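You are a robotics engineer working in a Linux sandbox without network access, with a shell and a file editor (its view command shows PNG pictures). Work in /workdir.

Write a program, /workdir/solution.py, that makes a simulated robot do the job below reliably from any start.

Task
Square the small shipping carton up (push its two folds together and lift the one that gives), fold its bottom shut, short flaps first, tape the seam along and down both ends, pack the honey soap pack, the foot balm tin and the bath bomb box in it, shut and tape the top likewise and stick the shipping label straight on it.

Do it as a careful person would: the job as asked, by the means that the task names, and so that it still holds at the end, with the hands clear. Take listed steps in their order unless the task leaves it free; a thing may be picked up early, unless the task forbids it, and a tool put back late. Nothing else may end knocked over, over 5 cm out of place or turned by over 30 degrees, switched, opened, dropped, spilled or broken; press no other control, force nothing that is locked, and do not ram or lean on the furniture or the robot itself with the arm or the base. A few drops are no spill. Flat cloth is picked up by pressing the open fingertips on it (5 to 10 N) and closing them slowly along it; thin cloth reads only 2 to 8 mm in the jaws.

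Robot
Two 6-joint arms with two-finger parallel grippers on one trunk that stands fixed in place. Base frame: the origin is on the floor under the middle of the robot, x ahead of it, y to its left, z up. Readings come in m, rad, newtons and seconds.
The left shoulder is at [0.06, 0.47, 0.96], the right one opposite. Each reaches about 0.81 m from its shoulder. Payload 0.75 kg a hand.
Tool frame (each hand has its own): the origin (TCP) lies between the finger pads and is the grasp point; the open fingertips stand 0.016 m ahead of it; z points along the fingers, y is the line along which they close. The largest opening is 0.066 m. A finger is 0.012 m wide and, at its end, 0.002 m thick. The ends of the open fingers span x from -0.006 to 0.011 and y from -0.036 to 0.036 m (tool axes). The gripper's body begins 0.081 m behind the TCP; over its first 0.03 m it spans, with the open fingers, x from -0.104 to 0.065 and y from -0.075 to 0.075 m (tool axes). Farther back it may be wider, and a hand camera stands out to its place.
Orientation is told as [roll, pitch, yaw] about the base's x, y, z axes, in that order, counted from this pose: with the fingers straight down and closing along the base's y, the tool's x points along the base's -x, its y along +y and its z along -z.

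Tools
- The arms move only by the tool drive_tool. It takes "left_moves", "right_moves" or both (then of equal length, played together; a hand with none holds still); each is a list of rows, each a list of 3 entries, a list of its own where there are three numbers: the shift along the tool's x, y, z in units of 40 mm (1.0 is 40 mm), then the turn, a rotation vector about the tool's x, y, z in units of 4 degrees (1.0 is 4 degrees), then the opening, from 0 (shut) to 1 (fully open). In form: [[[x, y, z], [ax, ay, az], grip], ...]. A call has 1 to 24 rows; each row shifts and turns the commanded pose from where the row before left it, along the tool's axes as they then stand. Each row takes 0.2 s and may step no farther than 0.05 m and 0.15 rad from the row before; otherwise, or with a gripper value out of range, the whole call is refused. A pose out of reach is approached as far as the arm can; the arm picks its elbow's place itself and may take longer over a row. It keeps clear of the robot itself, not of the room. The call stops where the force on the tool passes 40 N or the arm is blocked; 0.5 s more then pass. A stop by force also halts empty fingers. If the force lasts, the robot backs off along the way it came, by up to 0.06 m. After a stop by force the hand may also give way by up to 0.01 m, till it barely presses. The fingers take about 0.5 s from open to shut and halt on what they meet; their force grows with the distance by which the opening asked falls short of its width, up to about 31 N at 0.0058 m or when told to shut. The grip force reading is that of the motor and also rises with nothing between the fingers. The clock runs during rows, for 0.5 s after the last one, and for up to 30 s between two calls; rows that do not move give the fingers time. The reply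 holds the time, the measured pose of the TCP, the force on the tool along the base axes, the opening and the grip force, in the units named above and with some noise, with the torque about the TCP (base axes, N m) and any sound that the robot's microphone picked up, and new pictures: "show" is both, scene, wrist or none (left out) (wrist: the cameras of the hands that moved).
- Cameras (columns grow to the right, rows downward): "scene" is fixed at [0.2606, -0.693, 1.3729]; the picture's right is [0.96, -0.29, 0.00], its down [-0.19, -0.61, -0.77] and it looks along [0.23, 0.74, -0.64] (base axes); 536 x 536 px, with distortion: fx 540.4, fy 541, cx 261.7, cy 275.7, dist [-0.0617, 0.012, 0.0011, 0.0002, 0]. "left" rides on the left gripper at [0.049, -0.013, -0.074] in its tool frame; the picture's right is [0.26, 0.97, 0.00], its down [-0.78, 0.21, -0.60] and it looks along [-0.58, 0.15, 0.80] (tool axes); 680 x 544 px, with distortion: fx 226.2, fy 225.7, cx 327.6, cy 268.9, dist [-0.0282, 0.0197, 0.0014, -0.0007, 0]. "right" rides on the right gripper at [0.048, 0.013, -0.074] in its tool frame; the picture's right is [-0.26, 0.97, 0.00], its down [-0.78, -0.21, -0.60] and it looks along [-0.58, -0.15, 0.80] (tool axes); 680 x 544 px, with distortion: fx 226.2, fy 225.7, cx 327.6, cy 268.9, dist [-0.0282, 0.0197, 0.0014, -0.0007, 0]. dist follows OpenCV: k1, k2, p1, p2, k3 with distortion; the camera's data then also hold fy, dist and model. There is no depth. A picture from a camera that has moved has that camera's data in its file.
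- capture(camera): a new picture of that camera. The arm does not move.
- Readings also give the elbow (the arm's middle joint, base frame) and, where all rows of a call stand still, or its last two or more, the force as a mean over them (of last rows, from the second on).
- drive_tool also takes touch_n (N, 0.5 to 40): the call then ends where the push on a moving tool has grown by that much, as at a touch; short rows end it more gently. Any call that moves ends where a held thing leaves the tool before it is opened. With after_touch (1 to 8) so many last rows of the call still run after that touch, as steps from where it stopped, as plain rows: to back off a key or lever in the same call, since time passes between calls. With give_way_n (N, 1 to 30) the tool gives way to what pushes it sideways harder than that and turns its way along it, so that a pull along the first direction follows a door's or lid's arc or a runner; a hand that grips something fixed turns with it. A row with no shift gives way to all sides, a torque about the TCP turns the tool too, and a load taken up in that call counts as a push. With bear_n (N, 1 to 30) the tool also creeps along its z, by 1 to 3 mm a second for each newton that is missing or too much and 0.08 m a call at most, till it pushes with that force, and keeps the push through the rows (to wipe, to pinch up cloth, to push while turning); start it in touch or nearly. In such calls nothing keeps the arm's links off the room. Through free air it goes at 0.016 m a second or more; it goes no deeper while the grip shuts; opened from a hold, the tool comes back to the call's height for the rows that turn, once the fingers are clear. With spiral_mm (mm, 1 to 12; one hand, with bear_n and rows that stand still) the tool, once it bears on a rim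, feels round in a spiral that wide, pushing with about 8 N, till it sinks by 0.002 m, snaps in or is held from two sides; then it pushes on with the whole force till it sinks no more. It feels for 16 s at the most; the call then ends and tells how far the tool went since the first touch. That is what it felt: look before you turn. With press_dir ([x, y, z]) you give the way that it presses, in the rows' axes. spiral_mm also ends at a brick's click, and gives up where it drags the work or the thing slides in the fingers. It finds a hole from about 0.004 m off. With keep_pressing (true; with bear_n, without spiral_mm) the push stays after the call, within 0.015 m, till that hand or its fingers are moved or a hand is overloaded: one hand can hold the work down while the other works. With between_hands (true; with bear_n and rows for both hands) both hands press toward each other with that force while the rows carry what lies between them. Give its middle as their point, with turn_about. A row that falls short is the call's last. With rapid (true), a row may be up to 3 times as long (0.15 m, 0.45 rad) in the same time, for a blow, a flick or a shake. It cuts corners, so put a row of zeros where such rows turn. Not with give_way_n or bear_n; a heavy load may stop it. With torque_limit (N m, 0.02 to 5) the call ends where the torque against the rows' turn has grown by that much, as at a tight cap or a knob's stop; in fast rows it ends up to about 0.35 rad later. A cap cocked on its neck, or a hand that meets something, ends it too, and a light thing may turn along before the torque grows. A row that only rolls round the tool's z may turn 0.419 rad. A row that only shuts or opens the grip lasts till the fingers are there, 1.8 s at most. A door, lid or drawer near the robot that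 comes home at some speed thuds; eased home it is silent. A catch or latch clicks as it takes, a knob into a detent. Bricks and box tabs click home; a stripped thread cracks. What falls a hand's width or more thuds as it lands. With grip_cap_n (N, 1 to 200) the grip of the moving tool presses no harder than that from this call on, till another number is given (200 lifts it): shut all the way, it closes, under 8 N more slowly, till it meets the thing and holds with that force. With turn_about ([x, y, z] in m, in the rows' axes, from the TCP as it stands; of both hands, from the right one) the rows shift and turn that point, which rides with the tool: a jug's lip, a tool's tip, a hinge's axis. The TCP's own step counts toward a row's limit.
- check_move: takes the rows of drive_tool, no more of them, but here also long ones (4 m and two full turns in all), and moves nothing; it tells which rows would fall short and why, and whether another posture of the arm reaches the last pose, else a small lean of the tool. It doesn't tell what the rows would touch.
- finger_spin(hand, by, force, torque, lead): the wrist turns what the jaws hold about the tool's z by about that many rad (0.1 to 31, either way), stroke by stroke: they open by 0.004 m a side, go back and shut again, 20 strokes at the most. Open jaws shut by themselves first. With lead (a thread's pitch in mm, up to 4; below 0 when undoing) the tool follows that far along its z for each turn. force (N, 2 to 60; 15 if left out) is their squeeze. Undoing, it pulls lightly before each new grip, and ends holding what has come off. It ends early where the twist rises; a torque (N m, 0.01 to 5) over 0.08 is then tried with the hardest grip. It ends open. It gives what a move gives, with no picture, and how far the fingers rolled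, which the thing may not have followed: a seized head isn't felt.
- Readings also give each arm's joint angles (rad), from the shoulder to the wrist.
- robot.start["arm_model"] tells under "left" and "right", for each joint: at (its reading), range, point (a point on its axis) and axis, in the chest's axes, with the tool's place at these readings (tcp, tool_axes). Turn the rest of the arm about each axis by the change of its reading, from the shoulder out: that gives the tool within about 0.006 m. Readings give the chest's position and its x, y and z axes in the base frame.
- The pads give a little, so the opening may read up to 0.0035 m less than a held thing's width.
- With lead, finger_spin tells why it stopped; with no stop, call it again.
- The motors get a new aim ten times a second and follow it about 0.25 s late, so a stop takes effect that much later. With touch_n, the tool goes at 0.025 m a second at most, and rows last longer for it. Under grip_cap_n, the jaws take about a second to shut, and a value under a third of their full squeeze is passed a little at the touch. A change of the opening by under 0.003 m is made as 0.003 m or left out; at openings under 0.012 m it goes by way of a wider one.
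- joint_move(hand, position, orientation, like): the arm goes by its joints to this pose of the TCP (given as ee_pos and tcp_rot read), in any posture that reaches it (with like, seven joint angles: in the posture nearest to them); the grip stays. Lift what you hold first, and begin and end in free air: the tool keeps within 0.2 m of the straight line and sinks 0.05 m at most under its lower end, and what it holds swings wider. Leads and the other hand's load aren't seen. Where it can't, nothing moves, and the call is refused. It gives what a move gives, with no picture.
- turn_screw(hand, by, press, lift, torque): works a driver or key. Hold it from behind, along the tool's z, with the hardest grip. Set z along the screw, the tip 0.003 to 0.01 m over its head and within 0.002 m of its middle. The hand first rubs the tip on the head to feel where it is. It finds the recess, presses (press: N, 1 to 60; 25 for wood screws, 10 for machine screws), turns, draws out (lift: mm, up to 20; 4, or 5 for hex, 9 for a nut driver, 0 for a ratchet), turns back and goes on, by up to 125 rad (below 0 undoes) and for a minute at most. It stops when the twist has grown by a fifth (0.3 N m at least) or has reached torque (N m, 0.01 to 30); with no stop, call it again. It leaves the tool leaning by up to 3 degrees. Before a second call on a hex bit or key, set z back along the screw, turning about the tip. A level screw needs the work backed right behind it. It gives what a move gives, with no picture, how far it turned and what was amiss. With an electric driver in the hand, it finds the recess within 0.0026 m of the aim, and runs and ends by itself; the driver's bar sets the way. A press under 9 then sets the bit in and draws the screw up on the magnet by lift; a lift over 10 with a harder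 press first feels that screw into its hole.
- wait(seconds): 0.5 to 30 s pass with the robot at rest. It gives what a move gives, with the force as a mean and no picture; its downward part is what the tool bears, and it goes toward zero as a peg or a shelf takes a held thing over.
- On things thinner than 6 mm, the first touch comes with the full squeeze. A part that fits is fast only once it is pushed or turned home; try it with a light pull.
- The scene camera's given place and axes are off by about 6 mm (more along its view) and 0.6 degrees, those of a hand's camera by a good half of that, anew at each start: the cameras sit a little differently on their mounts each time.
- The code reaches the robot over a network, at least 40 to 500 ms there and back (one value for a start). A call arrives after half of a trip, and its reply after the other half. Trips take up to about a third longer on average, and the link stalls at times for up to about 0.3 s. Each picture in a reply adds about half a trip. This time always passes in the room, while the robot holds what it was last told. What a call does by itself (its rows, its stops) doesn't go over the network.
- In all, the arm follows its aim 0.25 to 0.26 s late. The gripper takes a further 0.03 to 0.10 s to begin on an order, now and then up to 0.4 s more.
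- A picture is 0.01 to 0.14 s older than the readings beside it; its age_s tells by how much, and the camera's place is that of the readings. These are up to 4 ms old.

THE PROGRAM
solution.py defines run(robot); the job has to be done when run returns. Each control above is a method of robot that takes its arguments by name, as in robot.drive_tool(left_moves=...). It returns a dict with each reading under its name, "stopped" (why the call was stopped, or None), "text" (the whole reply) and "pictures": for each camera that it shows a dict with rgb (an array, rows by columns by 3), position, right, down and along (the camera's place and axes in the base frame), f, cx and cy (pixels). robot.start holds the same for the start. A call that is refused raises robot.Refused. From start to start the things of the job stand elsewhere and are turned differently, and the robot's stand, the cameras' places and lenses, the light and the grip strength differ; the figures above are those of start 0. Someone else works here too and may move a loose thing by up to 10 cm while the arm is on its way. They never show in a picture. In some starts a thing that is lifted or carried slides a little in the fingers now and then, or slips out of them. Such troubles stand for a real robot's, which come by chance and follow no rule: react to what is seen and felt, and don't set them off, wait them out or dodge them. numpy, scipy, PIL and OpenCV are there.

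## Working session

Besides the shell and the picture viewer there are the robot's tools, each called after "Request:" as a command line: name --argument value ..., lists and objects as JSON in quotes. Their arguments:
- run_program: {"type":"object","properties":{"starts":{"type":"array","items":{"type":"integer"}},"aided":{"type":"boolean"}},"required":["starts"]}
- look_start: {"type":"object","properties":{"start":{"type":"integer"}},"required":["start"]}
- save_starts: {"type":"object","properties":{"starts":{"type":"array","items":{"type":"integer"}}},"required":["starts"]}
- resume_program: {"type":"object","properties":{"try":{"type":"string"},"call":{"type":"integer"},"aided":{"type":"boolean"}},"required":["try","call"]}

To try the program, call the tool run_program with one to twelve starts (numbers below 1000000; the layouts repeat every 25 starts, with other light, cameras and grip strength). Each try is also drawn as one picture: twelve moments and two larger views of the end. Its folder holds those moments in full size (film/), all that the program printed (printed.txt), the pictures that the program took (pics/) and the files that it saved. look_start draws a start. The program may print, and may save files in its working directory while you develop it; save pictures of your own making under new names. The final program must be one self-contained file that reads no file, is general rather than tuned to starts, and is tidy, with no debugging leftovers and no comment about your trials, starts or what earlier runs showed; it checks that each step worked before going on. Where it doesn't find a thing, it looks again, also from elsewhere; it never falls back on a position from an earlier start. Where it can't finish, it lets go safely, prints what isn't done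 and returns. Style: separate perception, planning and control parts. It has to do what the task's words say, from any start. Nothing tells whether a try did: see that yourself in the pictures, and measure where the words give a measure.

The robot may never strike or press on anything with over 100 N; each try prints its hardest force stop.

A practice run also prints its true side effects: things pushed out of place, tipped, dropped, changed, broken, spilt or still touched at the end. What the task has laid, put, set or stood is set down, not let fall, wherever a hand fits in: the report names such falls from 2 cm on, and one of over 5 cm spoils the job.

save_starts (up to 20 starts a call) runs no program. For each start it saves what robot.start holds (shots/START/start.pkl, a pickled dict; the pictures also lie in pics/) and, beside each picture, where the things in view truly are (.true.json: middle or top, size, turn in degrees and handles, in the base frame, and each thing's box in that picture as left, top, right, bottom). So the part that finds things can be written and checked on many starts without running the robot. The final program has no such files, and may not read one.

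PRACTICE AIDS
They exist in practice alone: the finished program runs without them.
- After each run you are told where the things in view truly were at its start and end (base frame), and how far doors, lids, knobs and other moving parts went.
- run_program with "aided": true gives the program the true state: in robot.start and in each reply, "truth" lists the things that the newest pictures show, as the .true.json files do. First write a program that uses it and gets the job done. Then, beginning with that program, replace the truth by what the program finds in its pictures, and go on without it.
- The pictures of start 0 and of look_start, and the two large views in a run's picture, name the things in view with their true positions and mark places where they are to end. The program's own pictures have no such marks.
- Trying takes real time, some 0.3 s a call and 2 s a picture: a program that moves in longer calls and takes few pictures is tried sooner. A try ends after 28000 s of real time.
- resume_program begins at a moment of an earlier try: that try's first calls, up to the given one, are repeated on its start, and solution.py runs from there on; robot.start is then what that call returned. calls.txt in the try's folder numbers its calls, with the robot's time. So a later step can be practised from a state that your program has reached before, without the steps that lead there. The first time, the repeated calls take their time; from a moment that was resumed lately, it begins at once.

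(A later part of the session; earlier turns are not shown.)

```bash
cd /workdir && cat src/g_job.py
```

```text
from f_work import *

# ======================================================================
# The job, step by step
# ======================================================================

SQUARE = 68
LYING_AZIMUTHS = (-110, -100, -90, -80, -70, -60)
SEALING_AZIMUTHS = (-20, -28, -36, -44, -52)


class Job(Worker):
    """Each step starts from what is known of the things, so that it can be taken up again after a failure."""

    def __init__(self, robot):
        super().__init__(robot)
        self.gun_stroke = self.arrangement = None

    def square_up(self):
        for _ in range(5):
            if self.carton.flat:
                self.bring(lambda carton: self.plan.squaring(carton, self.folding_station), LYING_AZIMUTHS)
                self.open_out()
            elif self.carton.fold < SQUARE:
                self.bend()
            else:
                return
        raise Failed("the carton does not stay open")

    def open_out(self):
        """Push the two folds together, and lift the far one."""
        stroke = self.ready("carton", self.plan.opening)
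        self.follow(stroke, 1, step=0.01)
        found = self.control.press(left=-8 * Z, right=-8 * Z)
        way = [pose.but(found["right"]) for pose in stroke.way[2:]]
        self.control.follow(step=0.008, right=way, left=bracing(stop_pose(self.carton, 70).but(found["left"]), way))
        self.control.follow(left=stroke.partner.way[0], right=way[-1].but(0.04 * Z))
        self.find(self.carton.bent(0, 20), self.carton.bent(0, 40), self.carton)

    def bend(self):
        """Open the carton far beyond square, so that it springs back to square."""
        stroke = self.ready("carton", self.plan.bending)
        carton = self.carton
        half, square, beyond = bending_ways(carton)
        self.follow(stroke, 1, step=0.01)
        found = self.control.press(left=-8 * Z)["left"]
        stop, *leaving = (pose.but(found) for pose in stop_leaving_way(carton))
        first = stop_pose(carton, 70).but(found) if carton.fold < 45 else stop
        self.control.follow(step=0.01, right=half[2:], left=bracing(first, half[2:]))
        self.control.follow(step=0.01, angle=0.15, right=square, left=bracing(stop, square))
        found = self.control.press(0.008, right=beyond[0].push - square[-1].push)["right"]
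        self.control.follow(left=leaving)
        self.control.follow(step=0.008, right=[pose.but(found) for pose in beyond])
        slid = carton.at(carton.p - 0.025 * carton.R[:, 0])
        self.find(slid.bent(0, 90), carton.bent(0, 65), carton.bent(0, 40), carton)

    def stand_up(self):
        """Stand the squared carton on its top flaps."""
        def standing_up(carton):
            return self.plan.standing_up(carton, self.folding_station)

        for _ in range(3):
            if self.carton.R[2, 2] > 0.9:
                return
            if standing_up(self.carton).room <= 0:
                self.bring(lambda carton: iter([standing_up(carton)]), LYING_AZIMUTHS)
            stroke = self.ready("carton", standing_up)
            self.lug(stroke)
            self.find(stroke.places[-1], self.carton)
        raise Failed("the carton does not stand")

    def fold_short_flaps(self):
        for _ in range(6):
            sides = [side for side in (NEAR, FAR) if self.carton.flap(side) < LEVEL]
            if not sides:
                return
            self.bring(self.plan.short_flaps, FOLDING_AZIMUTHS)
            if len(sides) == 2 and abs(self.carton.fold - 90) > 3:
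                stroke = self.ready("carton", self.plan.truing)
                self.lug(stroke)
                self.find(stroke.places[-1].bent(0, 90))
            else:
                self.hook(sides[0])
        raise Failed("the short flaps do not stay down")

    def crease(self, hand, way, braced=True):
        """Push a flap over; the other hand holds against it."""
        brace = {OTHER[hand]: bracing(self.arm[OTHER[hand]].pose, way)} if braced else {}
        self.control.steer(unit((way[3].tip - way[0].tip) * (1, 1, 0)), **{hand: way}, **brace)
        self.control.follow(step=0.008, **{one: poses[-1] for one, poses in {hand: way, **brace}.items()})

    def hook(self, side):
        stroke = self.ready("carton", lambda carton: self.plan.short_flap(carton, side))
        hand, brace = stroke.hand, stroke.partner
        self.pinch(brace)
        grip = self.arm[brace.hand].pose
        self.crease(hand, stroke.way[1:])
        self.control.wait(4)
        back = [pose.but(push=(0, 0, 0)) for pose in stroke.way[-2::-1]]
        self.control.follow(**{hand: back, brace.hand: bracing(grip, back)})
        self.control.grip(**{brace.hand: PINCH_OPENING})
        self.control.follow(**{brace.hand: brace.way[0]})
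        carton = self.find(self.carton.folded(side, 90), self.carton)
        self.note(carton.folded(side, short_flap_angle(carton, side, self.views)))

    def fold_long_flaps(self):
        for _ in range(3):
            if self.carton.shut:
                return
            self.bring(self.plan.sealing, SEALING_AZIMUTHS)
            second = self.ready("carton", self.plan.long_flaps)
            first, pinch = second.partner, second.partner.partner
            if pinch:
                self.pinch(pinch)
            self.crease(first.hand, first.way[1:], braced=pinch is not None)
            self.control.press(0.006, **{first.hand: -8 * Z})
            if pinch:
                self.control.grip(left=PINCH_OPENING)
                self.control.follow(left=pinch.way[0])
            self.busy.add(first.hand)
            self.begin(second)
            self.crease(second.hand, second.way[1:])
            self.control.press(0.006, **{second.hand: -6 * Z})
            self.control.wait(4)
            self.busy.clear()
            self.control.follow(step=0.01, **{one.hand: one.way[-1].back(0.08).but(push=(0, 0, 0)) for one in (first, second)})
            self.find(*(self.carton.folded(sides, 50) for sides in ([RIGHT, LEFT], RIGHT, LEFT)), self.carton)
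        raise Failed("the long flaps do not stay down")

    def fetch_gun(self):
        self.gun_stroke = self.ready(GUN.name, self.plan.fetching)
        arm, (_, grip, low, high) = self.arm["right"], self.gun_stroke.way
        self.control.follow(step=0.01, right=grip)
        self.control.grip(right=0.0)
        self.check_grip("right", GUN_HANDLE)
        self.held["right"], arm.load = gun_in_hand(), GUN_HALF_LIFTED
        self.control.follow(step=0.01, right=low.but(width=0.0))
        arm.load = GUN_LIFTED
        self.control.follow(step=0.012, right=high.but(width=0.0))
        self.check_grip("right", GUN_HANDLE)

    def return_gun(self):
        arm, (above, grip, _, _) = self.arm["right"], self.gun_stroke.way
        self.travel("right", self.gun_stroke.postures[-1])
        self.control.settle("right")
        self.control.follow(right=grip.but(0.13 * Z, 0.0))
        arm.load = GUN_HALF_LIFTED
        self.control.follow(step=0.008, right=grip.but(0.004 * Z, 0.0))
        arm.load = None
        self.let_go("right", 0.05)
        self.control.follow(right=above.but(0.04 * Z, 0.05))

    def sight_gun(self):
        """Bring the gun to the carton's far end, and see how it hangs in the hand."""
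        stroke = self.plan.taping(self.carton.folded(range(4), 90), self.held["right"])
        self.make_way(stroke)
        self.begin(stroke)
        self.busy = {"right"}
        hand, gun = self.arm["right"].now, self.held["right"]
        self.held["right"] = gun_in_view(gun, hand, self.watch(gun.carried(ORIGIN, hand).p + 0.04 * Z))

    def set_roller(self, leg):
        """Bring the roller onto the card for a leg of the taping stroke; the way over which it is to roll."""
        coming, rolling = tape_ways(self.carton, self.held["right"])[leg]
        self.control.follow(step=0.012, right=coming)
        self.control.press(0.035, right=rolling[0].push)
        way = unit(rolling[0].push)
        found = way * ((self.arm["right"].pose.p - rolling[0].p) @ way)
        gun = self.held["right"]
        self.held["right"] = gun.at(gun.p - found @ rolling[0].R)
        return [pose.but(found) for pose in rolling]

    def tape(self):
        """Hold the long flaps shut, and roll the tape up the far end, along the seam and down the near end."""
        self.bring(self.plan.sealing, SEALING_AZIMUTHS)
        self.fetch_gun()
        self.sight_gun()
        hold = self.ready("carton", self.plan.hold)
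        self.follow(hold, slice(1, None), step=0.006)
        self.control.press(0.008, left=-16 * Z)
        self.busy = set(HANDS)
        carton = self.find(self.carton.folded(range(4), 90))
        self.control.follow(step=0.005, right=self.set_roller(0))
        top = self.set_roller(1)
        self.control.follow(step=0.007, right=top[:2])
        self.busy = {"right"}
        self.control.follow(left=hold.way[0])
        steady = self.plan.steady(carton, self.plan.taping(carton, self.held["right"]))
        self.begin(steady)
        self.follow(steady, slice(1, None), step=0.01)
        self.control.press(0.008, left=-12 * Z)
        self.control.follow(step=0.007, right=top[2:])
        self.control.follow(step=0.005, right=self.set_roller(2))
        self.control.follow(step=0.012, right=tape_ways(carton, self.held["right"])[3][0])
        self.control.follow(left=steady.way[1::-1])
        self.busy.clear()
        self.return_gun()
        self.find(carton)

    def turn_over(self):
        self.bring(lambda carton: iter([self.plan.turning(carton)]), (-65, -50, -35, -20))
        stroke = self.ready("carton", self.plan.turning)
        self.clamp(stroke)
        self.find(stroke.places[-1].upended(), self.carton)

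    def splay(self):
        """Bend the long flaps outward, to make room for the hand."""
        def splaying(carton):
            yield self.plan.splaying(carton)

        for _ in range(3):
            if max(self.carton.flap([RIGHT, LEFT])) < -25:
                return
            self.bring(splaying, (-60, -45, -30, -15, 0))
            self.lug(self.ready("carton", self.plan.splaying))
            self.find(self.carton.folded([RIGHT, LEFT], SPLAYED), self.carton)
        raise Failed("the long flaps do not stay open")

    def pack(self):
        self.splay()
        self.arrangement = self.arrangement or self.plan.arrangement(self.packing_station)
        for name in (name for name in GOODS_NAMES if name in self.world.things):
            def planning(good):
                return self.plan.packing_in(good, self.carton, self.arrangement)

            def packing(carton):
                yield Stroke(self.plan.arranging(carton, self.arrangement))
                yield self.plan.packing_in(self.world.things[name], carton, self.arrangement)

            if planning(self.world.things[name]).room <= 0 and not self.parked(self.world.things[name]):
                self.park(name)
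            self.bring(packing, PACKING_AZIMUTHS, self.packing_station)
            self.move_good(name, planning)
            self.world.things.pop(name)
            self.find(self.carton)

    def label(self):
        self.bring(self.plan.labelling, (-45, -30, -15, 0))
        peel = self.ready(LABEL.name, lambda label: self.plan.peeling(label, self.carton))
        self.control.follow(step=0.008, left=peel.way[1:3])
        self.control.grip(left=0.0)
        self.control.follow(step=0.006, left=[pose.but(width=0.0) for pose in peel.way[3:]])
        self.held["left"] = label_in_hand(peel.way[2])
        lay = self.plan.laying(self.carton)
        self.begin(lay)
        self.control.follow(step=0.005, left=lay.way[1:-3])
        self.busy.add("left")
        self.dab(self.plan.dabbing(self.carton, DABS[:1], lay), stay=True)
        self.let_go("left", lay.way[-3].width)
        self.control.follow(step=0.005, left=lay.way[-3:])
        self.busy.clear()
        self.control.follow(right=self.arm["right"].pose.but(0.03 * Z, push=(0, 0, 0)))
        self.rest("left")
        self.dab(self.plan.dabbing(self.carton, DABS))
        self.find(label_place(self.carton))

    def dab(self, stroke, stay=False):
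        self.begin(stroke)
        for above, spot in zip(stroke.way[1::3], stroke.way[2::3]):
            self.control.follow(step=0.01, right=[above, spot])
            self.control.press(0.008, right=-8 * Z)
            if not stay:
                self.control.follow(right=above)

    def recover(self):
        """Get the hands free after a failure, put the gun back, and see where the carton is."""
        self.busy.clear()
        for hand, arm in self.arm.items():
            if self.held.get(hand, self.carton).name != GUN.name:
                self.let_go(hand, max(arm.pose.width, min(arm.width + 0.02, OPEN)))
            self.control.follow(**{hand: arm.now.back(0.03).but(0.03 * Z, arm.pose.width)})
        if "right" in self.held:
            self.return_gun()
        self.find(self.carton)

    def steps(self):
        closing = [("fold the short flaps", self.fold_short_flaps), ("fold the long flaps", self.fold_long_flaps),
                   ("tape the seam", self.tape)]
        return ([("find the things", self.survey), ("make room", self.clear_table),
                 ("square the carton up", self.square_up), ("stand it up", self.stand_up)]
                + [(words + " of the bottom", step) for words, step in closing]
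                + [("turn the carton over", self.turn_over), ("pack the goods", self.pack)]
                + [(words + " of the top", step) for words, step in closing]
                + [("stick the label on", self.label), ("take the hands away", lambda: self.rest(*HANDS))])
```

```bash
cd /workdir && cat src/a_geo.py src/b_things.py
```

```text
import copy
import itertools

import cv2
import numpy as np
from scipy.spatial import ConvexHull
from scipy.spatial.transform import Rotation

# ======================================================================
# Geometry and arm kinematics
# ======================================================================

X, Y, Z = np.eye(3)
DEG = np.pi / 180
HANDS = ("left", "right")
OTHER = {"left": "right", "right": "left"}
SIDE = {"left": -1, "right": 1}
SHOULDER = {"left": np.array([0.06, 0.47, 0.96]), "right": np.array([0.06, -0.47, 0.96])}
JOINT_MIN = np.array([-3.054, -1.815, 0.035, -3.054, -1.832, -3.054])
JOINT_MAX = np.array([3.054, 1.221, 3.106, 3.054, 2.199, 3.054])
UPPER_ARM = np.array([0.0596, 0.0, 0.3])
FOREARM = 0.3
REACH = np.linalg.norm(UPPER_ARM) + FOREARM
HAND_LENGTH = 0.2
FINGERS_DOWN = np.diag([-1.0, 1.0, -1.0])
TIP = 0.016
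OPEN = 0.066


class Failed(Exception):
    """A step of the job could not be done."""


def unit(v):
    v = np.asarray(v, float)
    return v / np.linalg.norm(v)


def cross(a, b):
    return np.array([a[1] * b[2] - a[2] * b[1], a[2] * b[0] - a[0] * b[2], a[0] * b[1] - a[1] * b[0]])


def turn(vector):
    return cv2.Rodrigues(np.asarray(vector, float))[0]


def turn_vector(matrix):
    return Rotation.from_matrix(matrix).as_rotvec()


def about_y(a):
    c, s = np.cos(a), np.sin(a)
    return np.array([[c, 0, s], [0, 1.0, 0], [-s, 0, c]])


def about_z(a):
    c, s = np.cos(a), np.sin(a)
    return np.array([[c, -s, 0], [s, c, 0], [0, 0, 1.0]])


def heading(azimuth):
    return np.array([np.cos(azimuth * DEG), np.sin(azimuth * DEG), 0.0])


def azimuth_of(v):
    return np.arctan2(v[1], v[0]) / DEG


def wrap(angle, period=360.0):
    return (angle + period / 2) % period - period / 2


def axes(z, x):
    """Tool axes with the fingers along z and the hand camera toward x."""
    z = unit(z)
    x = unit(x - z * (x @ z))
    return np.stack([x, cross(z, x), z], 1)


def aim(azimuth, elevation, roll=0.0):
    """Tool axes pointing along an azimuth, so many degrees below the horizon."""
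    return about_z(azimuth * DEG) @ about_y((90 + elevation) * DEG) @ about_z(roll * DEG)


class Linkage:
    """An arm's kinematics; the errors are those of its joint zeros and of its shoulder's place and tilt."""

    def __init__(self, hand, errors=np.zeros(12)):
        self.side = SIDE[hand]
        self.zero, self.shoulder, self.tilt = errors[:6].copy(), SHOULDER[hand] + errors[6:9], turn(errors[9:12])

    def chain(self, q):
        """Points on the six joint axes, the axes, and the TCP's place and axes."""
        s, q = self.side, q + self.zero
        waist = self.tilt @ about_z(s * q[0])
        forearm = waist @ about_y(q[1] + q[2])
        rolled = forearm @ about_z(s * q[3])
        pitched = rolled @ about_y(q[4])
        elbow = self.shoulder + waist @ about_y(q[1]) @ UPPER_ARM
        wrist = elbow + FOREARM * forearm[:, 2]
        points = np.array([self.shoulder, self.shoulder, elbow, wrist, wrist, wrist])
        lines = np.array([s * waist[:, 2], waist[:, 1], waist[:, 1], s * forearm[:, 2], rolled[:, 1], s * pitched[:, 2]])
        return points, lines, wrist + HAND_LENGTH * pitched[:, 2], pitched @ about_z(s * q[5])

    def forward(self, q):
        return Pose(*self.chain(q)[2:])

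    def slack(self, pose):
        """How much farther the arm could stretch than a pose needs."""
        return REACH - np.linalg.norm(pose.p - HAND_LENGTH * pose.R[:, 2] - self.shoulder)

    def postures(self, pose):
        """The joint angles for a pose with the wrist bent either way, within their ranges or not."""
        s, w = self.side, (pose.p - HAND_LENGTH * pose.R[:, 2] - self.shoulder) @ self.tilt
        upper, offset = np.hypot(UPPER_ARM[0], UPPER_ARM[2]), np.arctan2(UPPER_ARM[0], UPPER_ARM[2])
        c = (w @ w - upper ** 2 - FOREARM ** 2) / (2 * upper * FOREARM)
        if abs(c) > 1:
            return []
        bend, waist = np.arccos(c), np.arctan2(w[1], w[0])
        shoulder = (np.arctan2(np.hypot(w[0], w[1]), w[2]) - offset
                    - np.arctan2(FOREARM * np.sin(bend), upper + FOREARM * c))
        M = (self.tilt @ about_z(waist) @ about_y(shoulder + bend + offset)).T @ pose.R
        return [np.array([s * waist, shoulder, bend + offset, s * np.arctan2(k * M[1, 2], k * M[0, 2]),
                          k * np.arctan2(np.hypot(M[0, 2], M[1, 2]), M[2, 2]),
                          s * np.arctan2(k * M[2, 1], -k * M[2, 0])]) - self.zero for k in (1, -1)]

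    def nearest(self, pose, near):
        found = [q for q in self.postures(pose) if (q >= JOINT_MIN).all() and (q <= JOINT_MAX).all()]
        return min(found, key=lambda q: np.abs(q - near).sum()) if found else None


class Pose:
    """An aim for one hand: TCP place and axes, opening (m) and the force it is to push with."""

    def __init__(self, p, R, width=None, push=(0, 0, 0)):
        self.p, self.R = np.array(p, float), np.array(R, float)
        self.width, self.push = width, np.array(push, float)

    def but(self, shift=(0, 0, 0), width=None, push=None):
        return Pose(self.p + shift, self.R, self.width if width is None else width,
                    self.push if push is None else push)

    def back(self, distance):
        return self.but(-distance * self.R[:, 2])

    def turned(self, centre, vector, shift=(0, 0, 0)):
        Q = turn(vector)
        return Pose(centre + shift + Q @ (self.p - centre), Q @ self.R, self.width, Q @ self.push)

    def carried(self, start, end):
        """The pose after something that it rides on has gone from one place and axes to another."""
        Q = end.R @ start.R.T
        return Pose(end.p + Q @ (self.p - start.p), Q @ self.R, self.width, Q @ self.push)

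    def toward(self, other, f):
        R = self.R @ turn(turn_vector(self.R.T @ other.R) * f)
        width = self.width if other.width is None else self.width + (other.width - self.width) * f
        return Pose(self.p + (other.p - self.p) * f, R, width, self.push + (other.push - self.push) * f)

    @property
    def tip(self):
        return self.p + TIP * self.R[:, 2]


ORIGIN = Pose(np.zeros(3), np.eye(3))


def tip_at(point, R, width=None, push=(0, 0, 0)):
    return Pose(point - TIP * R[:, 2], R, width, push)
from a_geo import *

# ======================================================================
# The things of the job, as groups of blocks
# ======================================================================

TABLE = 0.74
CARD = 0.0035
LENGTH, WIDTH, FLAP = 0.22, 0.15, 0.076
RIGHT, LEFT, FAR, NEAR = range(4)
LEVEL, BENT, SPLAYED = 81, 35, -38
HINGE_HEIGHT = np.array([0.0505, 0.0505, 0.047, 0.047])
CORNER_SIGNS = np.array(list(itertools.product((-1.0, 1.0), repeat=3)))
BLOCK_EDGES = np.array([(a, a + bit) for a in range(8) for bit in (1, 2, 4) if not a & bit])


def block(centre, *halves):
    """The eight corners of a block with these half edges."""
    return centre + CORNER_SIGNS @ np.array(halves)


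def box(x, y, z):
    """A block between these limits, given in mm."""
    low, high = np.array([x, y, z]).T / 1000
    return block((low + high) / 2, *np.diag(high - low) / 2)


def drum(x, y, radius, z):
    """An upright cylinder made of blocks, given in mm."""
    side = radius * np.tan(np.pi / 16)
    return [box((-radius, radius), (-side, side), z) @ about_z(k * np.pi / 8) + np.array([x, y, 0]) / 1000
            for k in range(8)]


class Thing:
    """A rigid thing with its place p and axes R."""

    def __init__(self, name, colours, shape, symmetry=360):
        self.name, self.colours, self.shape, self.symmetry = name, colours, np.array(shape), symmetry
        self.p, self.R = np.zeros(3), np.eye(3)
        self.step_axes = np.eye(3)

    def blocks(self):
        return self.p + self.shape @ self.R.T

    def bulk(self):
        """The space that the thing takes, which may be more than its coloured parts."""
        return self.p + GUN_BULK @ self.R.T if self.name == GUN.name else self.blocks()

    def at(self, p, R=None):
        twin = copy.copy(self)
        twin.p, twin.R = np.array(p, float), self.R if R is None else R
        return twin

    def moved(self, step):
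        return self.at(self.p + self.step_axes @ step[:3], turn(self.step_axes @ step[3:6]) @ self.R)

    def resting(self, level=TABLE):
        return self.at(self.p + (level - self.bulk()[..., 2].min()) * Z)

    def carried(self, start, end):
        """The thing after the hand that holds it has gone from one pose to another."""
        pose = Pose(self.p, self.R).carried(start, end)
        return self.at(pose.p, pose.R)

    @property
    def middle(self):
        return self.p

    @property
    def top(self):
        return self.blocks()[..., 2].max()

    def centred(self, place, R=None):
        """The thing with its middle above a place of the table."""
        twin = self.at(self.p, R)
        return twin.at(twin.p + np.append(place[:2] - twin.middle[:2], 0))


class Carton(Thing):
    """Four walls and eight flaps. Its x runs along the seam, its z toward the flaps that are worked on.

    The angles, in degrees, are the fold between the right and the near wall (90: square), the upper
    flaps and the lower flaps (0: in line with their wall, 90: shut).
    """

    def __init__(self):
        super().__init__("carton", ("card", "tape"), [], 180)
        self.angles = np.array([2.0] + [0.0] * 8)

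    def bent(self, index, value):
        twin = copy.copy(self)
        twin.angles = self.angles.copy()
        twin.angles[index] = value
        return twin

    def folded(self, side, angle):
        return self.bent(1 + np.asarray(side), angle)

    def flap(self, side):
        return self.angles[1 + np.asarray(side)]

    def moved(self, step):
        return super().moved(step).bent(slice(None), self.angles + step[6:] / DEG)

    @property
    def fold(self):
        return self.angles[0]

    @property
    def flat(self):
        return self.fold < 10

    @property
    def shut(self):
        return self.angles[1:5].min() > BENT

    @property
    def across(self):
        return self.R @ heading(self.fold)

    @property
    def middle(self):
        return self.p + WIDTH / 2 * self.across

    def wall(self, side):
        """The middle of a wall's inner face, the wall's direction and its outward normal."""
        seam, across = self.R[:, 0], self.across
        place, along = ((-WIDTH * across, seam), (WIDTH * across, -seam),
                        (LENGTH * seam, across), (-LENGTH * seam, -across))[side]
        return self.middle + place / 2, along, cross(along, self.R[:, 2])

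    def hinge(self, side):
        """The middle of an upper flap's hinge, the hinge's direction and the wall's outward normal."""
        place, along, out = self.wall(side)
        return place + out * CARD / 2 + HINGE_HEIGHT[side] * self.R[:, 2], along, out

    def flap_axes(self, side, angle):
        """The direction from an upper flap's hinge to its edge, and the normal of its outer face."""
        out, up, a = self.wall(side)[2], self.R[:, 2], angle * DEG
        return np.cos(a) * up - np.sin(a) * out, np.sin(a) * up + np.cos(a) * out

    def blocks(self):
        found = np.empty((3, 4, 8, 3))
        for side in range(4):
            place, along, out = self.wall(side)
            place, half = place + out * CARD / 2, (LENGTH if side < FAR else WIDTH) / 2
            found[0, side] = block(place, along * half, self.R[:, 2] * HINGE_HEIGHT[side], out * CARD / 2)
            for row, up in ((1, self.R[:, 2]), (2, -self.R[:, 2])):
                a = self.angles[4 * row - 3 + side] * DEG
                way = np.cos(a) * up - np.sin(a) * out
                found[row, side] = block(place + HINGE_HEIGHT[side] * up + way * FLAP / 2, along * (half - CARD),
                                         way * FLAP / 2, cross(along, way) * CARD / 2)
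        return found.reshape(12, 8, 3)

    def lying(self, place, azimuth):
        """The carton on its right wall, with the seam along an azimuth."""
        seam = heading(azimuth)
        return self.centred(place, np.stack([seam, Z, cross(seam, Z)], 1)).resting()

    def standing(self, place, azimuth):
        return self.centred(place, about_z(azimuth * DEG)).resting()

    def upended(self):
        """The square carton that lies on its worked flaps, told with the other flaps as the upper ones."""
        other = Carton().bent(slice(None), np.concatenate([[90], self.angles[5:], self.angles[1:5]]))
        return other.standing(self.middle, wrap(self.azimuth + 50, 180) - 50)

    def placed(self, place, azimuth):
        return self.centred(place, about_z((azimuth - self.azimuth) * DEG) @ self.R)

    @property
    def azimuth(self):
        return azimuth_of(self.R[:, 0])


SOAP = Thing("honey soap pack", ("yellow",), [box((-39, 39), (-24, 24), (-14, 13))], 180)
BOMB = Thing("bath bomb box", ("purple",), [box((-26, 26), (-26, 26), (-21, 21))], 90)
TIN = Thing("foot balm tin", ("green", "white"), drum(0, 0, 26.5, (-15.5, 15.5)), 0)
GOODS = (SOAP, TIN, BOMB)
GOODS_NAMES = [good.name for good in GOODS]

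# The label's x runs from its free end into the feeder.
LABEL = Thing("label", ("white",), [box((-57, 57), (-38, 38), (-0.1, 0.1))], 180)
LABEL_LEVEL = TABLE + 0.075
FEEDER = Thing("feeder", (), [box((-33, 85), (-60, 60), (-75, 0)), box((-57, 57), (-38, 38), (-1, 1))])

# The tape gun's origin is in its roller; x runs from the handle to the nose, y toward the tape roll.
HANDLE = box((-295, -168), (22, 42), (-14, 14))
STRIP = block(np.array([-0.036, 0.0385, 0.0]), 0.056 * heading(120), 0.0005 * heading(30), 0.024 * Z)
ROLL = Thing("tape gun", ("tape",), drum(0, 0, 52.5, (-24, 24)), 0)
ROLL_IN_GUN = np.array([-0.107, 0.059, 0.0])
GUN = Thing("tape gun", ("blue", "tape"), [HANDLE, *(ROLL.shape + ROLL_IN_GUN)])
GUN_FROM_AHEAD = Thing(GUN.name, GUN.colours, [*GUN.shape, STRIP, *drum(0, 0, 12, (-24, 24))])
GUN_BULK = np.array([HANDLE, box((-55, 12), (-12, 30), (-29, 29)), box((-175, -55), (-5, 112), (-29, 26))])

LEAFLET = Thing("leaflet", ("white", "card", "tape"),
                [block(np.array([0, 0, 0.1325]), 0.21 * Y, np.array([0.07, 0, 0.1325]), np.array([0.001, 0, -0.0005]))], 0)

# The robot: a hand's body in tool axes, and the trunk with the arms' pedestals.
HAND_BODY = np.array([box((-22, 22), (-75, 75), (-90, -65)), box((40, 65), (-25, 25), (-88, -60)),
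                      box((-108, -60), (-22, 22), (-125, -78)), box((-60, 40), (-20, 20), (-120, -80)),
                      box((-35, 35), (-35, 35), (-230, -90))])
TRUNK = np.array([box((-200, 172), (-600, 600), (790, 835)), box((-60, 150), (380, 560), (835, 1000)),
                  box((-60, 150), (-560, -380), (835, 1000))])
TABLE_TOP = np.array([box((0, 2000), (-2000, 2000), (0, 1000 * TABLE))])
FINGER = np.array([box((-28, 28), (0, 22), (-65, -30)), box((-19, 19), (0, 13), (-30, -5)),
                   box((-9, 11), (0, 6), (-5, 16))])
NOTHING = np.zeros((0, 8, 3))


def finger_blocks(pose, tips=True):
    finger = (FINGER if tips else FINGER[:2]) + pose.width / 2 * Y
    return pose.p + np.concatenate([finger, finger * (1, -1, 1)]) @ pose.R.T


def body_blocks(linkage, q):
    """The hand's body and the forearm."""
    points, lines, p, R = linkage.chain(q)
    forearm = block((points[2] + points[3]) / 2, (points[3] - points[2]) * 0.55, 0.035 * lines[1],
                    0.035 * cross(lines[1], lines[3]))
    return np.concatenate([p + HAND_BODY @ R.T, forearm[None]])


def arm_blocks(linkage, q, width):
    return np.concatenate([body_blocks(linkage, q), finger_blocks(linkage.forward(q).but(width=width))])


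def clearance(these, those, enough=0.05):
    """The least gap between two groups of blocks, below zero where they overlap."""
    rough = np.maximum(these.min(1)[:, None] - those.max(1), those.min(1) - these.max(1)[:, None]).max(2)
    i, j = np.nonzero(rough < enough)
    if not len(i):
        return enough
    a, b = these[i], those[j]
    edges = np.concatenate([a[:, (4, 2, 1)] - a[:, :1], b[:, (4, 2, 1)] - b[:, :1]], 1)
    normals = np.cross(*(edges[:, k] for k in np.triu_indices(6, 1)))
    apart = np.abs(normals @ (a.mean(1) - b.mean(1))[..., None])[..., 0] - np.abs(normals @ edges.swapaxes(1, 2)).sum(2) / 2
    apart = (apart - 1e-12) / (np.linalg.norm(normals, axis=2) + 1e-12)
    return min(enough, np.maximum(apart.max(1), rough[i, j]).min())
```

```bash
cd /workdir && cat src/c_see.py
```

```text
from b_things import *

# ======================================================================
# Perception: things and cameras fitted to outlines in the pictures
# ======================================================================

# Hue of each material as (log R/G, log G/B), counted from that of the table top.
HUES = {"table": (0.0, 0.0), "card": (0.34, 0.2), "yellow": (0.36, 0.88), "purple": (0.36, -0.53),
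        "grey": (0.14, -0.09), "blue": (-0.27, -0.5), "tape": (0.62, 0.6), "floor": (0.24, 0.0),
        "green": (-0.2, 0.11)}

# How far a thing may be from where it is expected: shift (m), turn and a carton's angles (rad).
ON_TABLE = np.array([0.1, 0.1, 0.0003, 0.1 * DEG, 0.1 * DEG, 40 * DEG])
IN_HAND = np.array([0.01, 0.01, 0.01, 8 * DEG, 8 * DEG, 8 * DEG])
PIXEL_NOISE = 2.0
SURE = 0.6
CERTAIN = 0.75


def sample(image, pixels):
    return cv2.remap(image, pixels[..., 0].astype(np.float32), pixels[..., 1].astype(np.float32),
                     cv2.INTER_LINEAR, borderMode=cv2.BORDER_REPLICATE)


def disc(radius):
    return cv2.getStructuringElement(cv2.MORPH_ELLIPSE, (2 * radius + 1, 2 * radius + 1))


def hidden_by(blocks, eye, points):
    """Whether any of the blocks stands between an eye and each of the points."""
    inverse = np.linalg.inv((blocks[:, (4, 2, 1)] - blocks[:, :1]) / 2)
    start = np.einsum("bi,bij->bj", eye - blocks.mean(1), inverse)
    run = np.einsum("pi,bij->pbj", points - eye, inverse) + 1e-12
    enters, leaves = np.sort([(-1 - start) / run, (1 - start) / run], 0)
    enters, leaves = enters.max(2), leaves.min(2)
    return ((enters < np.minimum(leaves, 0.97)) & (enters > 0)).any(1)


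class View:
    """A picture with its camera and the material of each pixel; q are the joint readings of its arm."""

    def __init__(self, camera, picture, q=None, table_hue=None):
        self.camera, self.q = camera, q
        u, _, v = np.linalg.svd(np.array([picture["right"], picture["down"], picture["along"]]).T)
        self.position, self.R = self.told = np.array(picture["position"], float), u @ v
        self.focal = np.array([picture["f"], picture.get("fy", picture["f"])])
        self.middle = np.array([picture["cx"], picture["cy"]])
        self.lens = np.array(picture.get("dist", np.zeros(5)), float)
        self.logs = np.log(cv2.GaussianBlur(np.asarray(picture["rgb"], np.float32), (0, 0), 0.8) + 4)
        hue, light = self.logs[..., :2] - self.logs[..., 1:], self.logs.mean(2)
        green = (hue[..., 0] < -0.01) & (hue[..., 1] > hue[..., 0] + 0.16) & (light > np.log(55))
        plain = green.sum() > 500
        self.table_hue = np.median(hue[green], 0) if table_hue is None and plain else table_hue
        self.hue = hue = hue - (0 if self.table_hue is None else self.table_hue)
        light = light - (np.median(light[green]) if plain else np.log(120))
        nearest = np.argmin([2 * (hue[..., 0] - a) ** 2 + (hue[..., 1] - b) ** 2 for a, b in HUES.values()], 0)
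        self.masks = {name: nearest == k for k, name in enumerate(HUES)}
        pale = self.masks["grey"] | self.masks["floor"]
        self.dark = (light < -0.55) & (pale | (light < -1.2))
        self.masks["white"] = pale & (light > 0.05)
        self.hidden = self.dark.astype(np.float32)
        self.bodies, self.known = {}, {}

    def body(self, colours):
        """How much each pixel belongs to a thing of these colours."""
        if colours not in self.bodies:
            mask = (np.any([self.masks[c] for c in colours], 0) & ~self.dark).astype(np.uint8)
            if "white" in colours:
                mask = cv2.morphologyEx(mask, cv2.MORPH_CLOSE, disc(3))
            elif len(colours) == 1 and colours != ("table",):
                full = np.array(HUES[colours[0]])
                mask |= cv2.dilate(mask, disc(3)) & (self.hue @ full > 0.45 * full @ full)
            self.bodies[colours] = cv2.GaussianBlur(mask.astype(np.float32), (0, 0), 0.8)
        return self.bodies[colours]

    def project(self, points):
        local = (points - self.position) @ self.R
        depth = np.maximum(local[..., 2], 0.01)
        x, y = local[..., 0] / depth, local[..., 1] / depth
        k1, k2, p1, p2, k3 = self.lens
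        r2 = np.minimum(x * x + y * y, 4.0)
        gain = 1 + r2 * (k1 + r2 * (k2 + r2 * k3))
        bent = np.stack([x * gain + 2 * p1 * x * y + p2 * (r2 + 2 * x * x),
                         y * gain + 2 * p2 * x * y + p1 * (r2 + 2 * y * y)], -1)
        return bent * self.focal + self.middle

    def on_level(self, pixel, height):
        flat = cv2.undistortPoints(((pixel - self.middle) / self.focal).reshape(1, 1, 2), np.eye(3), self.lens)
        ray = self.R @ np.append(flat, 1)
        return self.position + ray * (height - self.position[2]) / min(ray[2], -1e-3)

    def inside(self, pixels, margin=3):
        return ((pixels > margin) & (pixels < np.array(self.dark.shape[::-1]) - 1 - margin)).all(-1)

    def shadow_of(self, blocks):
        """The pixels that blocks cover."""
        cover = np.zeros(self.dark.shape, np.uint8)
        steps = np.linspace(0, 1, 4)[:, None, None, None]
        points = (blocks[:, BLOCK_EDGES[:, 0]] * (1 - steps) + blocks[:, BLOCK_EDGES[:, 1]] * steps).swapaxes(0, 1)
        ahead = (points - self.position) @ self.R[:, 2] > 0.01
        for pixels, front in zip(np.round(np.clip(self.project(points), -2000, 2000) * 16).astype(np.int32), ahead):
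            if front.sum() > 2:
                cv2.fillConvexPoly(cover, cv2.convexHull(pixels[front]), 1, shift=4)
        return cover


class Outline:
    """Points on the outline of a thing in one view, but for those that other known things hide."""

    def __init__(self, view, thing, blocks, spacing=0.008):
        self.view, self.colours = view, thing.colours
        first, last = blocks[:, BLOCK_EDGES[:, 0]], blocks[:, BLOCK_EDGES[:, 1]]
        counts = (np.linalg.norm(last - first, axis=-1) / spacing).astype(int)
        planes = np.cross(first - view.position, last - view.position)
        sides = np.einsum("bej,bcj->bec", planes, blocks - view.position)
        which, edge = np.nonzero(((sides.min(2) > -1e-10) | (sides.max(2) < 1e-10)) & (counts > 0))
        n = counts[which, edge]
        self.share = ((np.arange(n.sum()) - np.repeat(n.cumsum() - n, n) + 0.5) / np.repeat(n, n))[:, None]
        self.which, self.ends = np.repeat(which, n), BLOCK_EDGES[np.repeat(edge, n)]
        points = self.points(blocks)
        self.pixels = view.project(points)
        along = view.project(points + 0.002 * np.repeat((last - first)[which, edge], n, 0)) - self.pixels
        away = np.repeat((-planes * np.sign(sides.sum(2))[..., None])[which, edge], n, 0)
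        outward = view.project(points + 0.001 * away / (np.linalg.norm(away, axis=1, keepdims=True) + 1e-12))
        self.normal = along[:, ::-1] * (1, -1) / (np.linalg.norm(along, axis=1, keepdims=True) + 1e-12)
        self.normal *= np.sign(((outward - self.pixels) * self.normal).sum(1))[:, None]
        others = np.concatenate([NOTHING] + [space for name, space in view.known.items() if name != thing.name])
        self.keep(view.inside(self.pixels) & ((points - view.position) @ view.R[:, 2] > 0.02)
                  & ~hidden_by(others, view.position, points))
        if len(self.pixels):
            self.keep(sample(view.shadow_of(blocks), self.beside([2.0, 4.5])).max(1) == 0)

    def points(self, blocks):
        first, last = (blocks[..., self.which, end, :] for end in self.ends.T)
        return first * (1 - self.share) + last * self.share

    def beside(self, offsets):
        return self.pixels[:, None] + np.asarray(offsets)[:, None] * self.normal[:, None]

    def keep(self, chosen):
        for name in ("share", "which", "ends", "pixels", "normal"):
            setattr(self, name, getattr(self, name)[chosen])

    def match(self, reach):
        """Move the points to the nearest edge of a body of the thing's colours, and drop those without one."""
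        if not len(self.pixels):
            return
        offsets = np.arange(-reach - 4, reach + 5)
        pixels = self.beside(offsets)
        blind = np.maximum(sample(self.view.hidden, pixels) * (self.colours != LABEL.colours), ~self.view.inside(pixels, 1))
        windows = np.lib.stride_tricks.sliding_window_view(sample(self.view.body(self.colours), pixels), 9, 1)
        contrast = windows @ np.array([0, 1, 1, 0.5, 0, -0.5, -1, -1, 0]) / 2.5
        contrast *= np.lib.stride_tricks.sliding_window_view(blind, 9, 1)[..., 6:].min(2) < 0.5
        index = np.arange(len(pixels))
        best = (contrast * (1 - 0.5 * np.abs(offsets[4:-4]) / (reach + 1))).argmax(1)
        self.pixels = self.pixels + (offsets[4:-4][best] + windows[index, best][:, 2:7].sum(1) - 2.5)[:, None] * self.normal
        self.keep(contrast[index, best] > 0.55)

    def miss(self, points):
        return ((self.view.project(points) - self.pixels) * self.normal).sum(-1)


class Rig:
    """How the joints, shoulders and cameras truly stand against what the robot tells of them."""

    JOINTS = np.array([1.5, 0.4, 0.4, 3.0, 2.0, 3.0]) * DEG
    BASE = np.array([0.006, 0.006, 0.004, 0.4 * DEG, 0.4 * DEG, 0.01 * DEG])
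    MOUNT = np.array([0.004] * 3 + [0.35 * DEG] * 3)
    SPREAD = np.concatenate([JOINTS, BASE, MOUNT, JOINTS, BASE, MOUNT, 2 * MOUNT])

    def __init__(self):
        self.errors = np.zeros(len(self.SPREAD))

    def linkage(self, hand):
        return Linkage(hand, self.errors[18 * HANDS.index(hand):][:12])

    def place(self, view):
        """Put the view's camera where it truly was, and note how each error shifts and turns it."""
        position, R = view.told
        view.shifts, view.turns = np.zeros((2, len(self.errors), 3))
        k = 36
        if view.camera in HANDS:
            k = 18 * HANDS.index(view.camera) + 12
            read = Linkage(view.camera).forward(view.q)
            points, lines, true_p, true_R = self.linkage(view.camera).chain(view.q)
            position, R = true_p + true_R @ read.R.T @ (position - read.p), true_R @ read.R.T @ R
            view.shifts[k - 12:k - 6], view.turns[k - 12:k - 6] = np.cross(lines, position - points), lines
            view.shifts[k - 6:k - 3] = view.turns[k - 3:k] = np.eye(3)
            view.shifts[k - 3:k] = np.cross(np.eye(3), position - points[0])
        view.position, view.R = position + R @ self.errors[k:k + 3], R @ turn(self.errors[k + 3:k + 6])
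        view.shifts[k:k + 3] = view.turns[k + 3:k + 6] = R.T
        return view


def refine(things, spreads, views, reaches, rig=None):
    """Things moved onto their outlines; with a rig, that is corrected along with them."""
    starts = np.cumsum([0] + [len(spread) for spread in spreads])
    firmness = np.concatenate(list(spreads) + ([rig.SPREAD] if rig else [])) ** -2.0
    total = np.concatenate([np.zeros(starts[-1])] + ([rig.errors] if rig else []))
    for reach in reaches:
        slopes, misses = [np.zeros((0, len(total)))], [np.zeros(0)]
        for thing, first, last in zip(things, starts, starts[1:]):
            blocks = thing.blocks()
            changes = np.array([thing.moved(step).blocks() - blocks for step in 1e-4 * np.eye(last - first)]) / 1e-4
            for view in views:
                outline = Outline(view, thing, blocks)
                outline.match(reach)
                points = outline.points(blocks)
                misses.append(outline.miss(points))
                rise = (outline.miss(points + 1e-4 * np.eye(3)[:, None]) - misses[-1]).T / 1e-4
                slopes.append(np.zeros((len(points), len(total))))
                slopes[-1][:, first:last] = (outline.points(changes) * rise).sum(2).T
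                if rig:
                    slopes[-1][:, starts[-1]:] = -rise @ view.shifts.T - np.cross(points - view.position, rise) @ view.turns.T
        slopes, misses, step = np.concatenate(slopes), np.concatenate(misses), np.zeros(len(total))
        noise = max(PIXEL_NOISE, reach / 2)
        for _ in range(5):
            weighted = slopes.T / (1 + ((misses + slopes @ step) / (0.3 * reach)) ** 2) / noise ** 2
            step = -np.linalg.solve(weighted @ slopes + np.diag(firmness), weighted @ misses + firmness * total)
        total += step
        things = [thing.moved(step[first:last]) for thing, first, last in zip(things, starts, starts[1:])]
        if rig:
            rig.errors = total[starts[-1]:].copy()
            for view in views:
                rig.place(view)
    return things


def agreement(thing, views):
    """The share of the thing's visible outline that the pictures bear out."""
    blocks, found, wanted = thing.blocks(), 0, 0
    for view in views:
        outline = Outline(view, thing, blocks)
        if len(outline.pixels):
            if thing.colours != LABEL.colours:
                outline.keep(sample(view.hidden, outline.beside([-3.0, 0.0, 3.0])).max(1) < 0.5)
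            wanted += len(outline.pixels)
            outline.match(3)
            found += (np.abs(outline.miss(outline.points(blocks))) < 2.5).sum()
    return found / (wanted + 5)


def sightings(thing, views):
    """Places over the table where a patch of the thing's colours has about the thing's size."""
    places = []
    for view in views:
        mask = cv2.morphologyEx((view.body(thing.colours) > 0.5).astype(np.uint8), cv2.MORPH_OPEN, disc(2))
        _, _, stats, centres = cv2.connectedComponentsWithStats(mask)
        for area, centre in zip(stats[1:, 4], centres[1:]):
            place = view.on_level(centre, thing.blocks()[..., 2].mean())
            if area > 60 and 0.15 < place[0] < 0.85 and abs(place[1]) < 0.8:
                ratio = area / max(1, view.shadow_of(thing.centred(place).blocks()).sum())
                if 0.3 < ratio < 2.5:
                    places.append((abs(np.log(ratio)), place))
    distinct = []
    for _, place in sorted(places, key=lambda one: one[0] - sum(np.linalg.norm(one[1] - p) < 0.03 for _, p in places)):
        if all(np.linalg.norm(place - other) > 0.03 for other in distinct):
            distinct.append(place)
    return distinct[:6]


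def overlap(thing, views):
    """How much of the thing falls on its colours in the pictures."""
    blocks = thing.blocks()
    points = (0.75 * blocks + 0.25 * blocks.mean(1, keepdims=True)).reshape(1, -1, 3)
    return sum(sample(view.body(thing.colours), pixels)[view.inside(pixels)].sum()
               for view in views for pixels in [view.project(points)])


def best_fit(guesses, spread, views):
    """The guess that fits the pictures best, refined, and its agreement with them."""
    guesses = sorted(guesses, key=lambda guess: -overlap(guess, views))[:8]
    rough = [refine([guess], [spread], views, (24, 14, 8))[0] for guess in guesses]
    if not rough:
        return None, 0.0
    if len(rough) > 1:
        rough.sort(key=lambda thing: -agreement(thing, views))
    thing = refine(rough[:1], [spread], views, (10, 6, 4, 3))[0]
    return thing, agreement(thing, views)


def guesses_for(thing, views):
    """The thing, resting as it does, at each of its sightings and turned every way."""
    if thing.name == GUN.name:
        roll, _ = best_fit(guesses_for(ROLL.at(thing.p), views), ON_TABLE, views)
        return [thing.at(roll.p - R @ ROLL_IN_GUN, R) for R in map(about_z, np.arange(0, 360, 10) * DEG) if roll]
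    middle = thing.blocks().mean((0, 1)) - thing.middle
    return [thing.centred(place - Q @ middle, Q @ thing.R) for place in sightings(thing, views)
            for Q in [about_z(a * DEG) for a in range(-thing.symmetry // 2, thing.symmetry // 2 or 1, 15)]]


def spread_of(thing):
    """How far a thing may be from where it is expected. A flap that is shut or bears the carton stays as it is."""
    if not isinstance(thing, Carton):
        return ON_TABLE
    flaps = np.where(thing.angles[1:] > 80, 1.0, [10.0] * 4 + [2.0] * 4) if thing.R[2, 2] > 0.9 else np.ones(8)
    return np.concatenate([ON_TABLE, np.append(1.5 if thing.angles[1:].max() > 80 else 10.0, flaps) * DEG])


def search(thing, views):
    """The thing wherever on the table the pictures show it, or None."""
    found, share = best_fit(guesses_for(thing, views), spread_of(thing), views)
    return found if share > SURE else None


def locate(guesses, views):
    """A thing in the state that fits the pictures best, at its expected place or else elsewhere; or None."""
    found, share = max((best_fit([guess], spread_of(guess), views) for guess in guesses), key=lambda fit: fit[1])
    if share > CERTAIN:
        return found
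    found, share = max([(found, share)] + [best_fit(guesses_for(guess, views), spread_of(guess), views) for guess in guesses],
                       key=lambda fit: fit[1])
    return found if share > SURE else None


def confirm(thing, views):
    """The thing corrected by pictures from close by, or None if it is no longer there."""
    found = refine([thing], [spread_of(thing) / 25], views, (14, 9, 5, 3))[0]
    return found if agreement(found, views) > SURE and np.linalg.norm(found.middle - thing.middle) < 0.012 else None


def short_flap_angle(carton, side, views):
    """The angle at which a folded short flap's edge shows as a step from its lit face to the dim inside."""
    hinge, along, _ = carton.hinge(side)
    angles = np.arange(30, 116, 2)
    outward, face = np.array([carton.flap_axes(side, a) for a in angles]).swapaxes(0, 1)[:, :, None]
    edge = hinge + np.linspace(-0.055, 0.055, 12)[:, None] * along + FLAP * outward + CARD / 2 * face
    contrast = np.zeros(len(angles))
    for view in views:
        pixels = view.project(edge)
        normal = (view.project(edge + 0.002 * along) - pixels)[..., ::-1] * (1, -1)
        normal *= 2 * np.sign((normal * (view.project(edge + 0.002 * outward) - pixels)).sum(-1, keepdims=True))
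        inner, outer, light = pixels - normal, pixels + normal, view.logs.mean(2)
        seen = (view.inside(pixels) & (sample(view.body(carton.colours), inner) > 0.5)
                & (sample(view.hidden * ~view.masks["card"], outer) < 0.5))
        contrast += (np.clip(sample(light, inner) - sample(light, outer), -0.1, 0.3) * seen).mean(1)
    return angles[contrast.argmax()] if contrast.max() > 0.35 else carton.flap(side)


def gun_in_view(gun, hand, views):
    """The gun in the tool axes of the hand that holds it, corrected by the pictures."""
    found = refine([gun.carried(ORIGIN, hand)], [IN_HAND], views, (20, 14, 8, 5, 3))[0]
    if agreement(found, views) < SURE / 2:
        raise Failed("the tape gun does not hang from the hand as it should")
    return found.carried(hand, ORIGIN)


def seen_on_table(views, cells, colour):
    """For each view and each place of the table's plane, whether it is seen in that colour."""
    seen = []
    for view in views:
        pixels = view.project(cells)
        ahead = view.inside(pixels) & ((cells - view.position) @ view.R[:, 2] > 0.05)
        seen.append(ahead & (sample((view.masks[colour] & ~view.dark).astype(np.float32), pixels) > 0.9))
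    return np.array(seen)


def largest_patch(mask):
    _, labels, stats, _ = cv2.connectedComponentsWithStats(cv2.morphologyEx(mask.astype(np.uint8), cv2.MORPH_OPEN, disc(1)))
    if len(stats) < 2:
        raise Failed("the table is not in sight")
    return labels == 1 + stats[1:, 4].argmax()


def map_table(views):
    """The table's outline as half planes, and the leaflet that stands at its back."""
    cells = np.stack(np.meshgrid(np.arange(0.1, 1.0, 0.01), np.arange(-1.0, 0.8, 0.01), [TABLE]), -1)[:, :, 0]
    table = seen_on_table(views, cells, "table")
    outward = np.array([((view.position[0] > cells[..., 0]) | (cells[..., 0] > 0.38))
                        & ((view.position[1] < cells[..., 1]) | (cells[..., 1] < 0.2)) for view in views])
    top = largest_patch((table & outward).any(0) & (table.sum(0) > 1))
    edges = ConvexHull(cells[top][:, :2]).equations
    within = (cells[..., :2] @ edges[:, :2].T + edges[:, 2]).max(-1) < 0
    hidden = cells[largest_patch(within & (seen_on_table(views, cells, "white").sum(0) > 2 + 3 * table.sum(0)))]
    foot = hidden[hidden[:, 0] < hidden[:, 0].min() + 0.08]
    guess = LEAFLET.at([foot[:, 0].mean() + 0.03, foot[:, 1].mean(), TABLE])
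    return edges, refine([guess], [ON_TABLE / (2, 2, 1, 1, 1, 4)], views, (24, 14, 8, 5))[0]


class World:
    """What is known of the cameras and arms, the table, and the things on it."""

    def __init__(self):
        self.rig, self.hues = Rig(), {}
        self.edges = self.leaflet = self.feeder = None
        self.things = {}

    def view(self, arms, camera, picture, q):
        view = View(camera, picture, q, self.hues.get(camera))
        self.hues[camera] = view.table_hue
        view.known = {thing.name: thing.blocks() for thing in (*self.things.values(), self.feeder) if thing} | {"arms": arms}
        return self.rig.place(view)

    def survey(self, views):
        """Correct the rig by the things in sight and find them all; the names of those that are not found."""
        kinds = [Carton().lying(np.zeros(3), -90), SOAP.resting(), BOMB.resting(), LABEL.resting(LABEL_LEVEL)]
        marks = [search(kind, [view for view in views if view.camera == "scene"]) or search(kind, views) for kind in kinds]
        marks = [mark for mark in marks if mark]
        marks = refine(marks, [spread_of(mark) for mark in marks], views, (30, 24, 18, 12, 8, 5, 3, 3), self.rig)
        self.things = {mark.name: mark for mark in marks if agreement(mark, views) > SURE}
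        for kind in kinds + [TIN.resting(), GUN.resting()]:
            self.things[kind.name] = self.things.get(kind.name) or search(kind, views)
        missing = [name for name, thing in self.things.items() if thing is None]
        if not missing:
            self.edges, self.leaflet = map_table(views)
            self.things["carton"] = self.carton.lying(self.carton.middle, wrap(self.carton.azimuth + 90, 180) - 90)
            self.take_label(self.things[LABEL.name])
        return missing

    def take_label(self, label):
        self.things[LABEL.name] = label = label.at(label.p, about_z(wrap(azimuth_of(label.R[:, 0]), 180) * DEG))
        self.feeder = FEEDER.at(label.p, label.R)

    @property
    def carton(self):
        return self.things["carton"]

    def margin(self, points):
        """How far points lie within the table's edges, at the least."""
        return -(points.reshape(-1, 3)[:, :2] @ self.edges[:, :2].T + self.edges[:, 2]).max()
```

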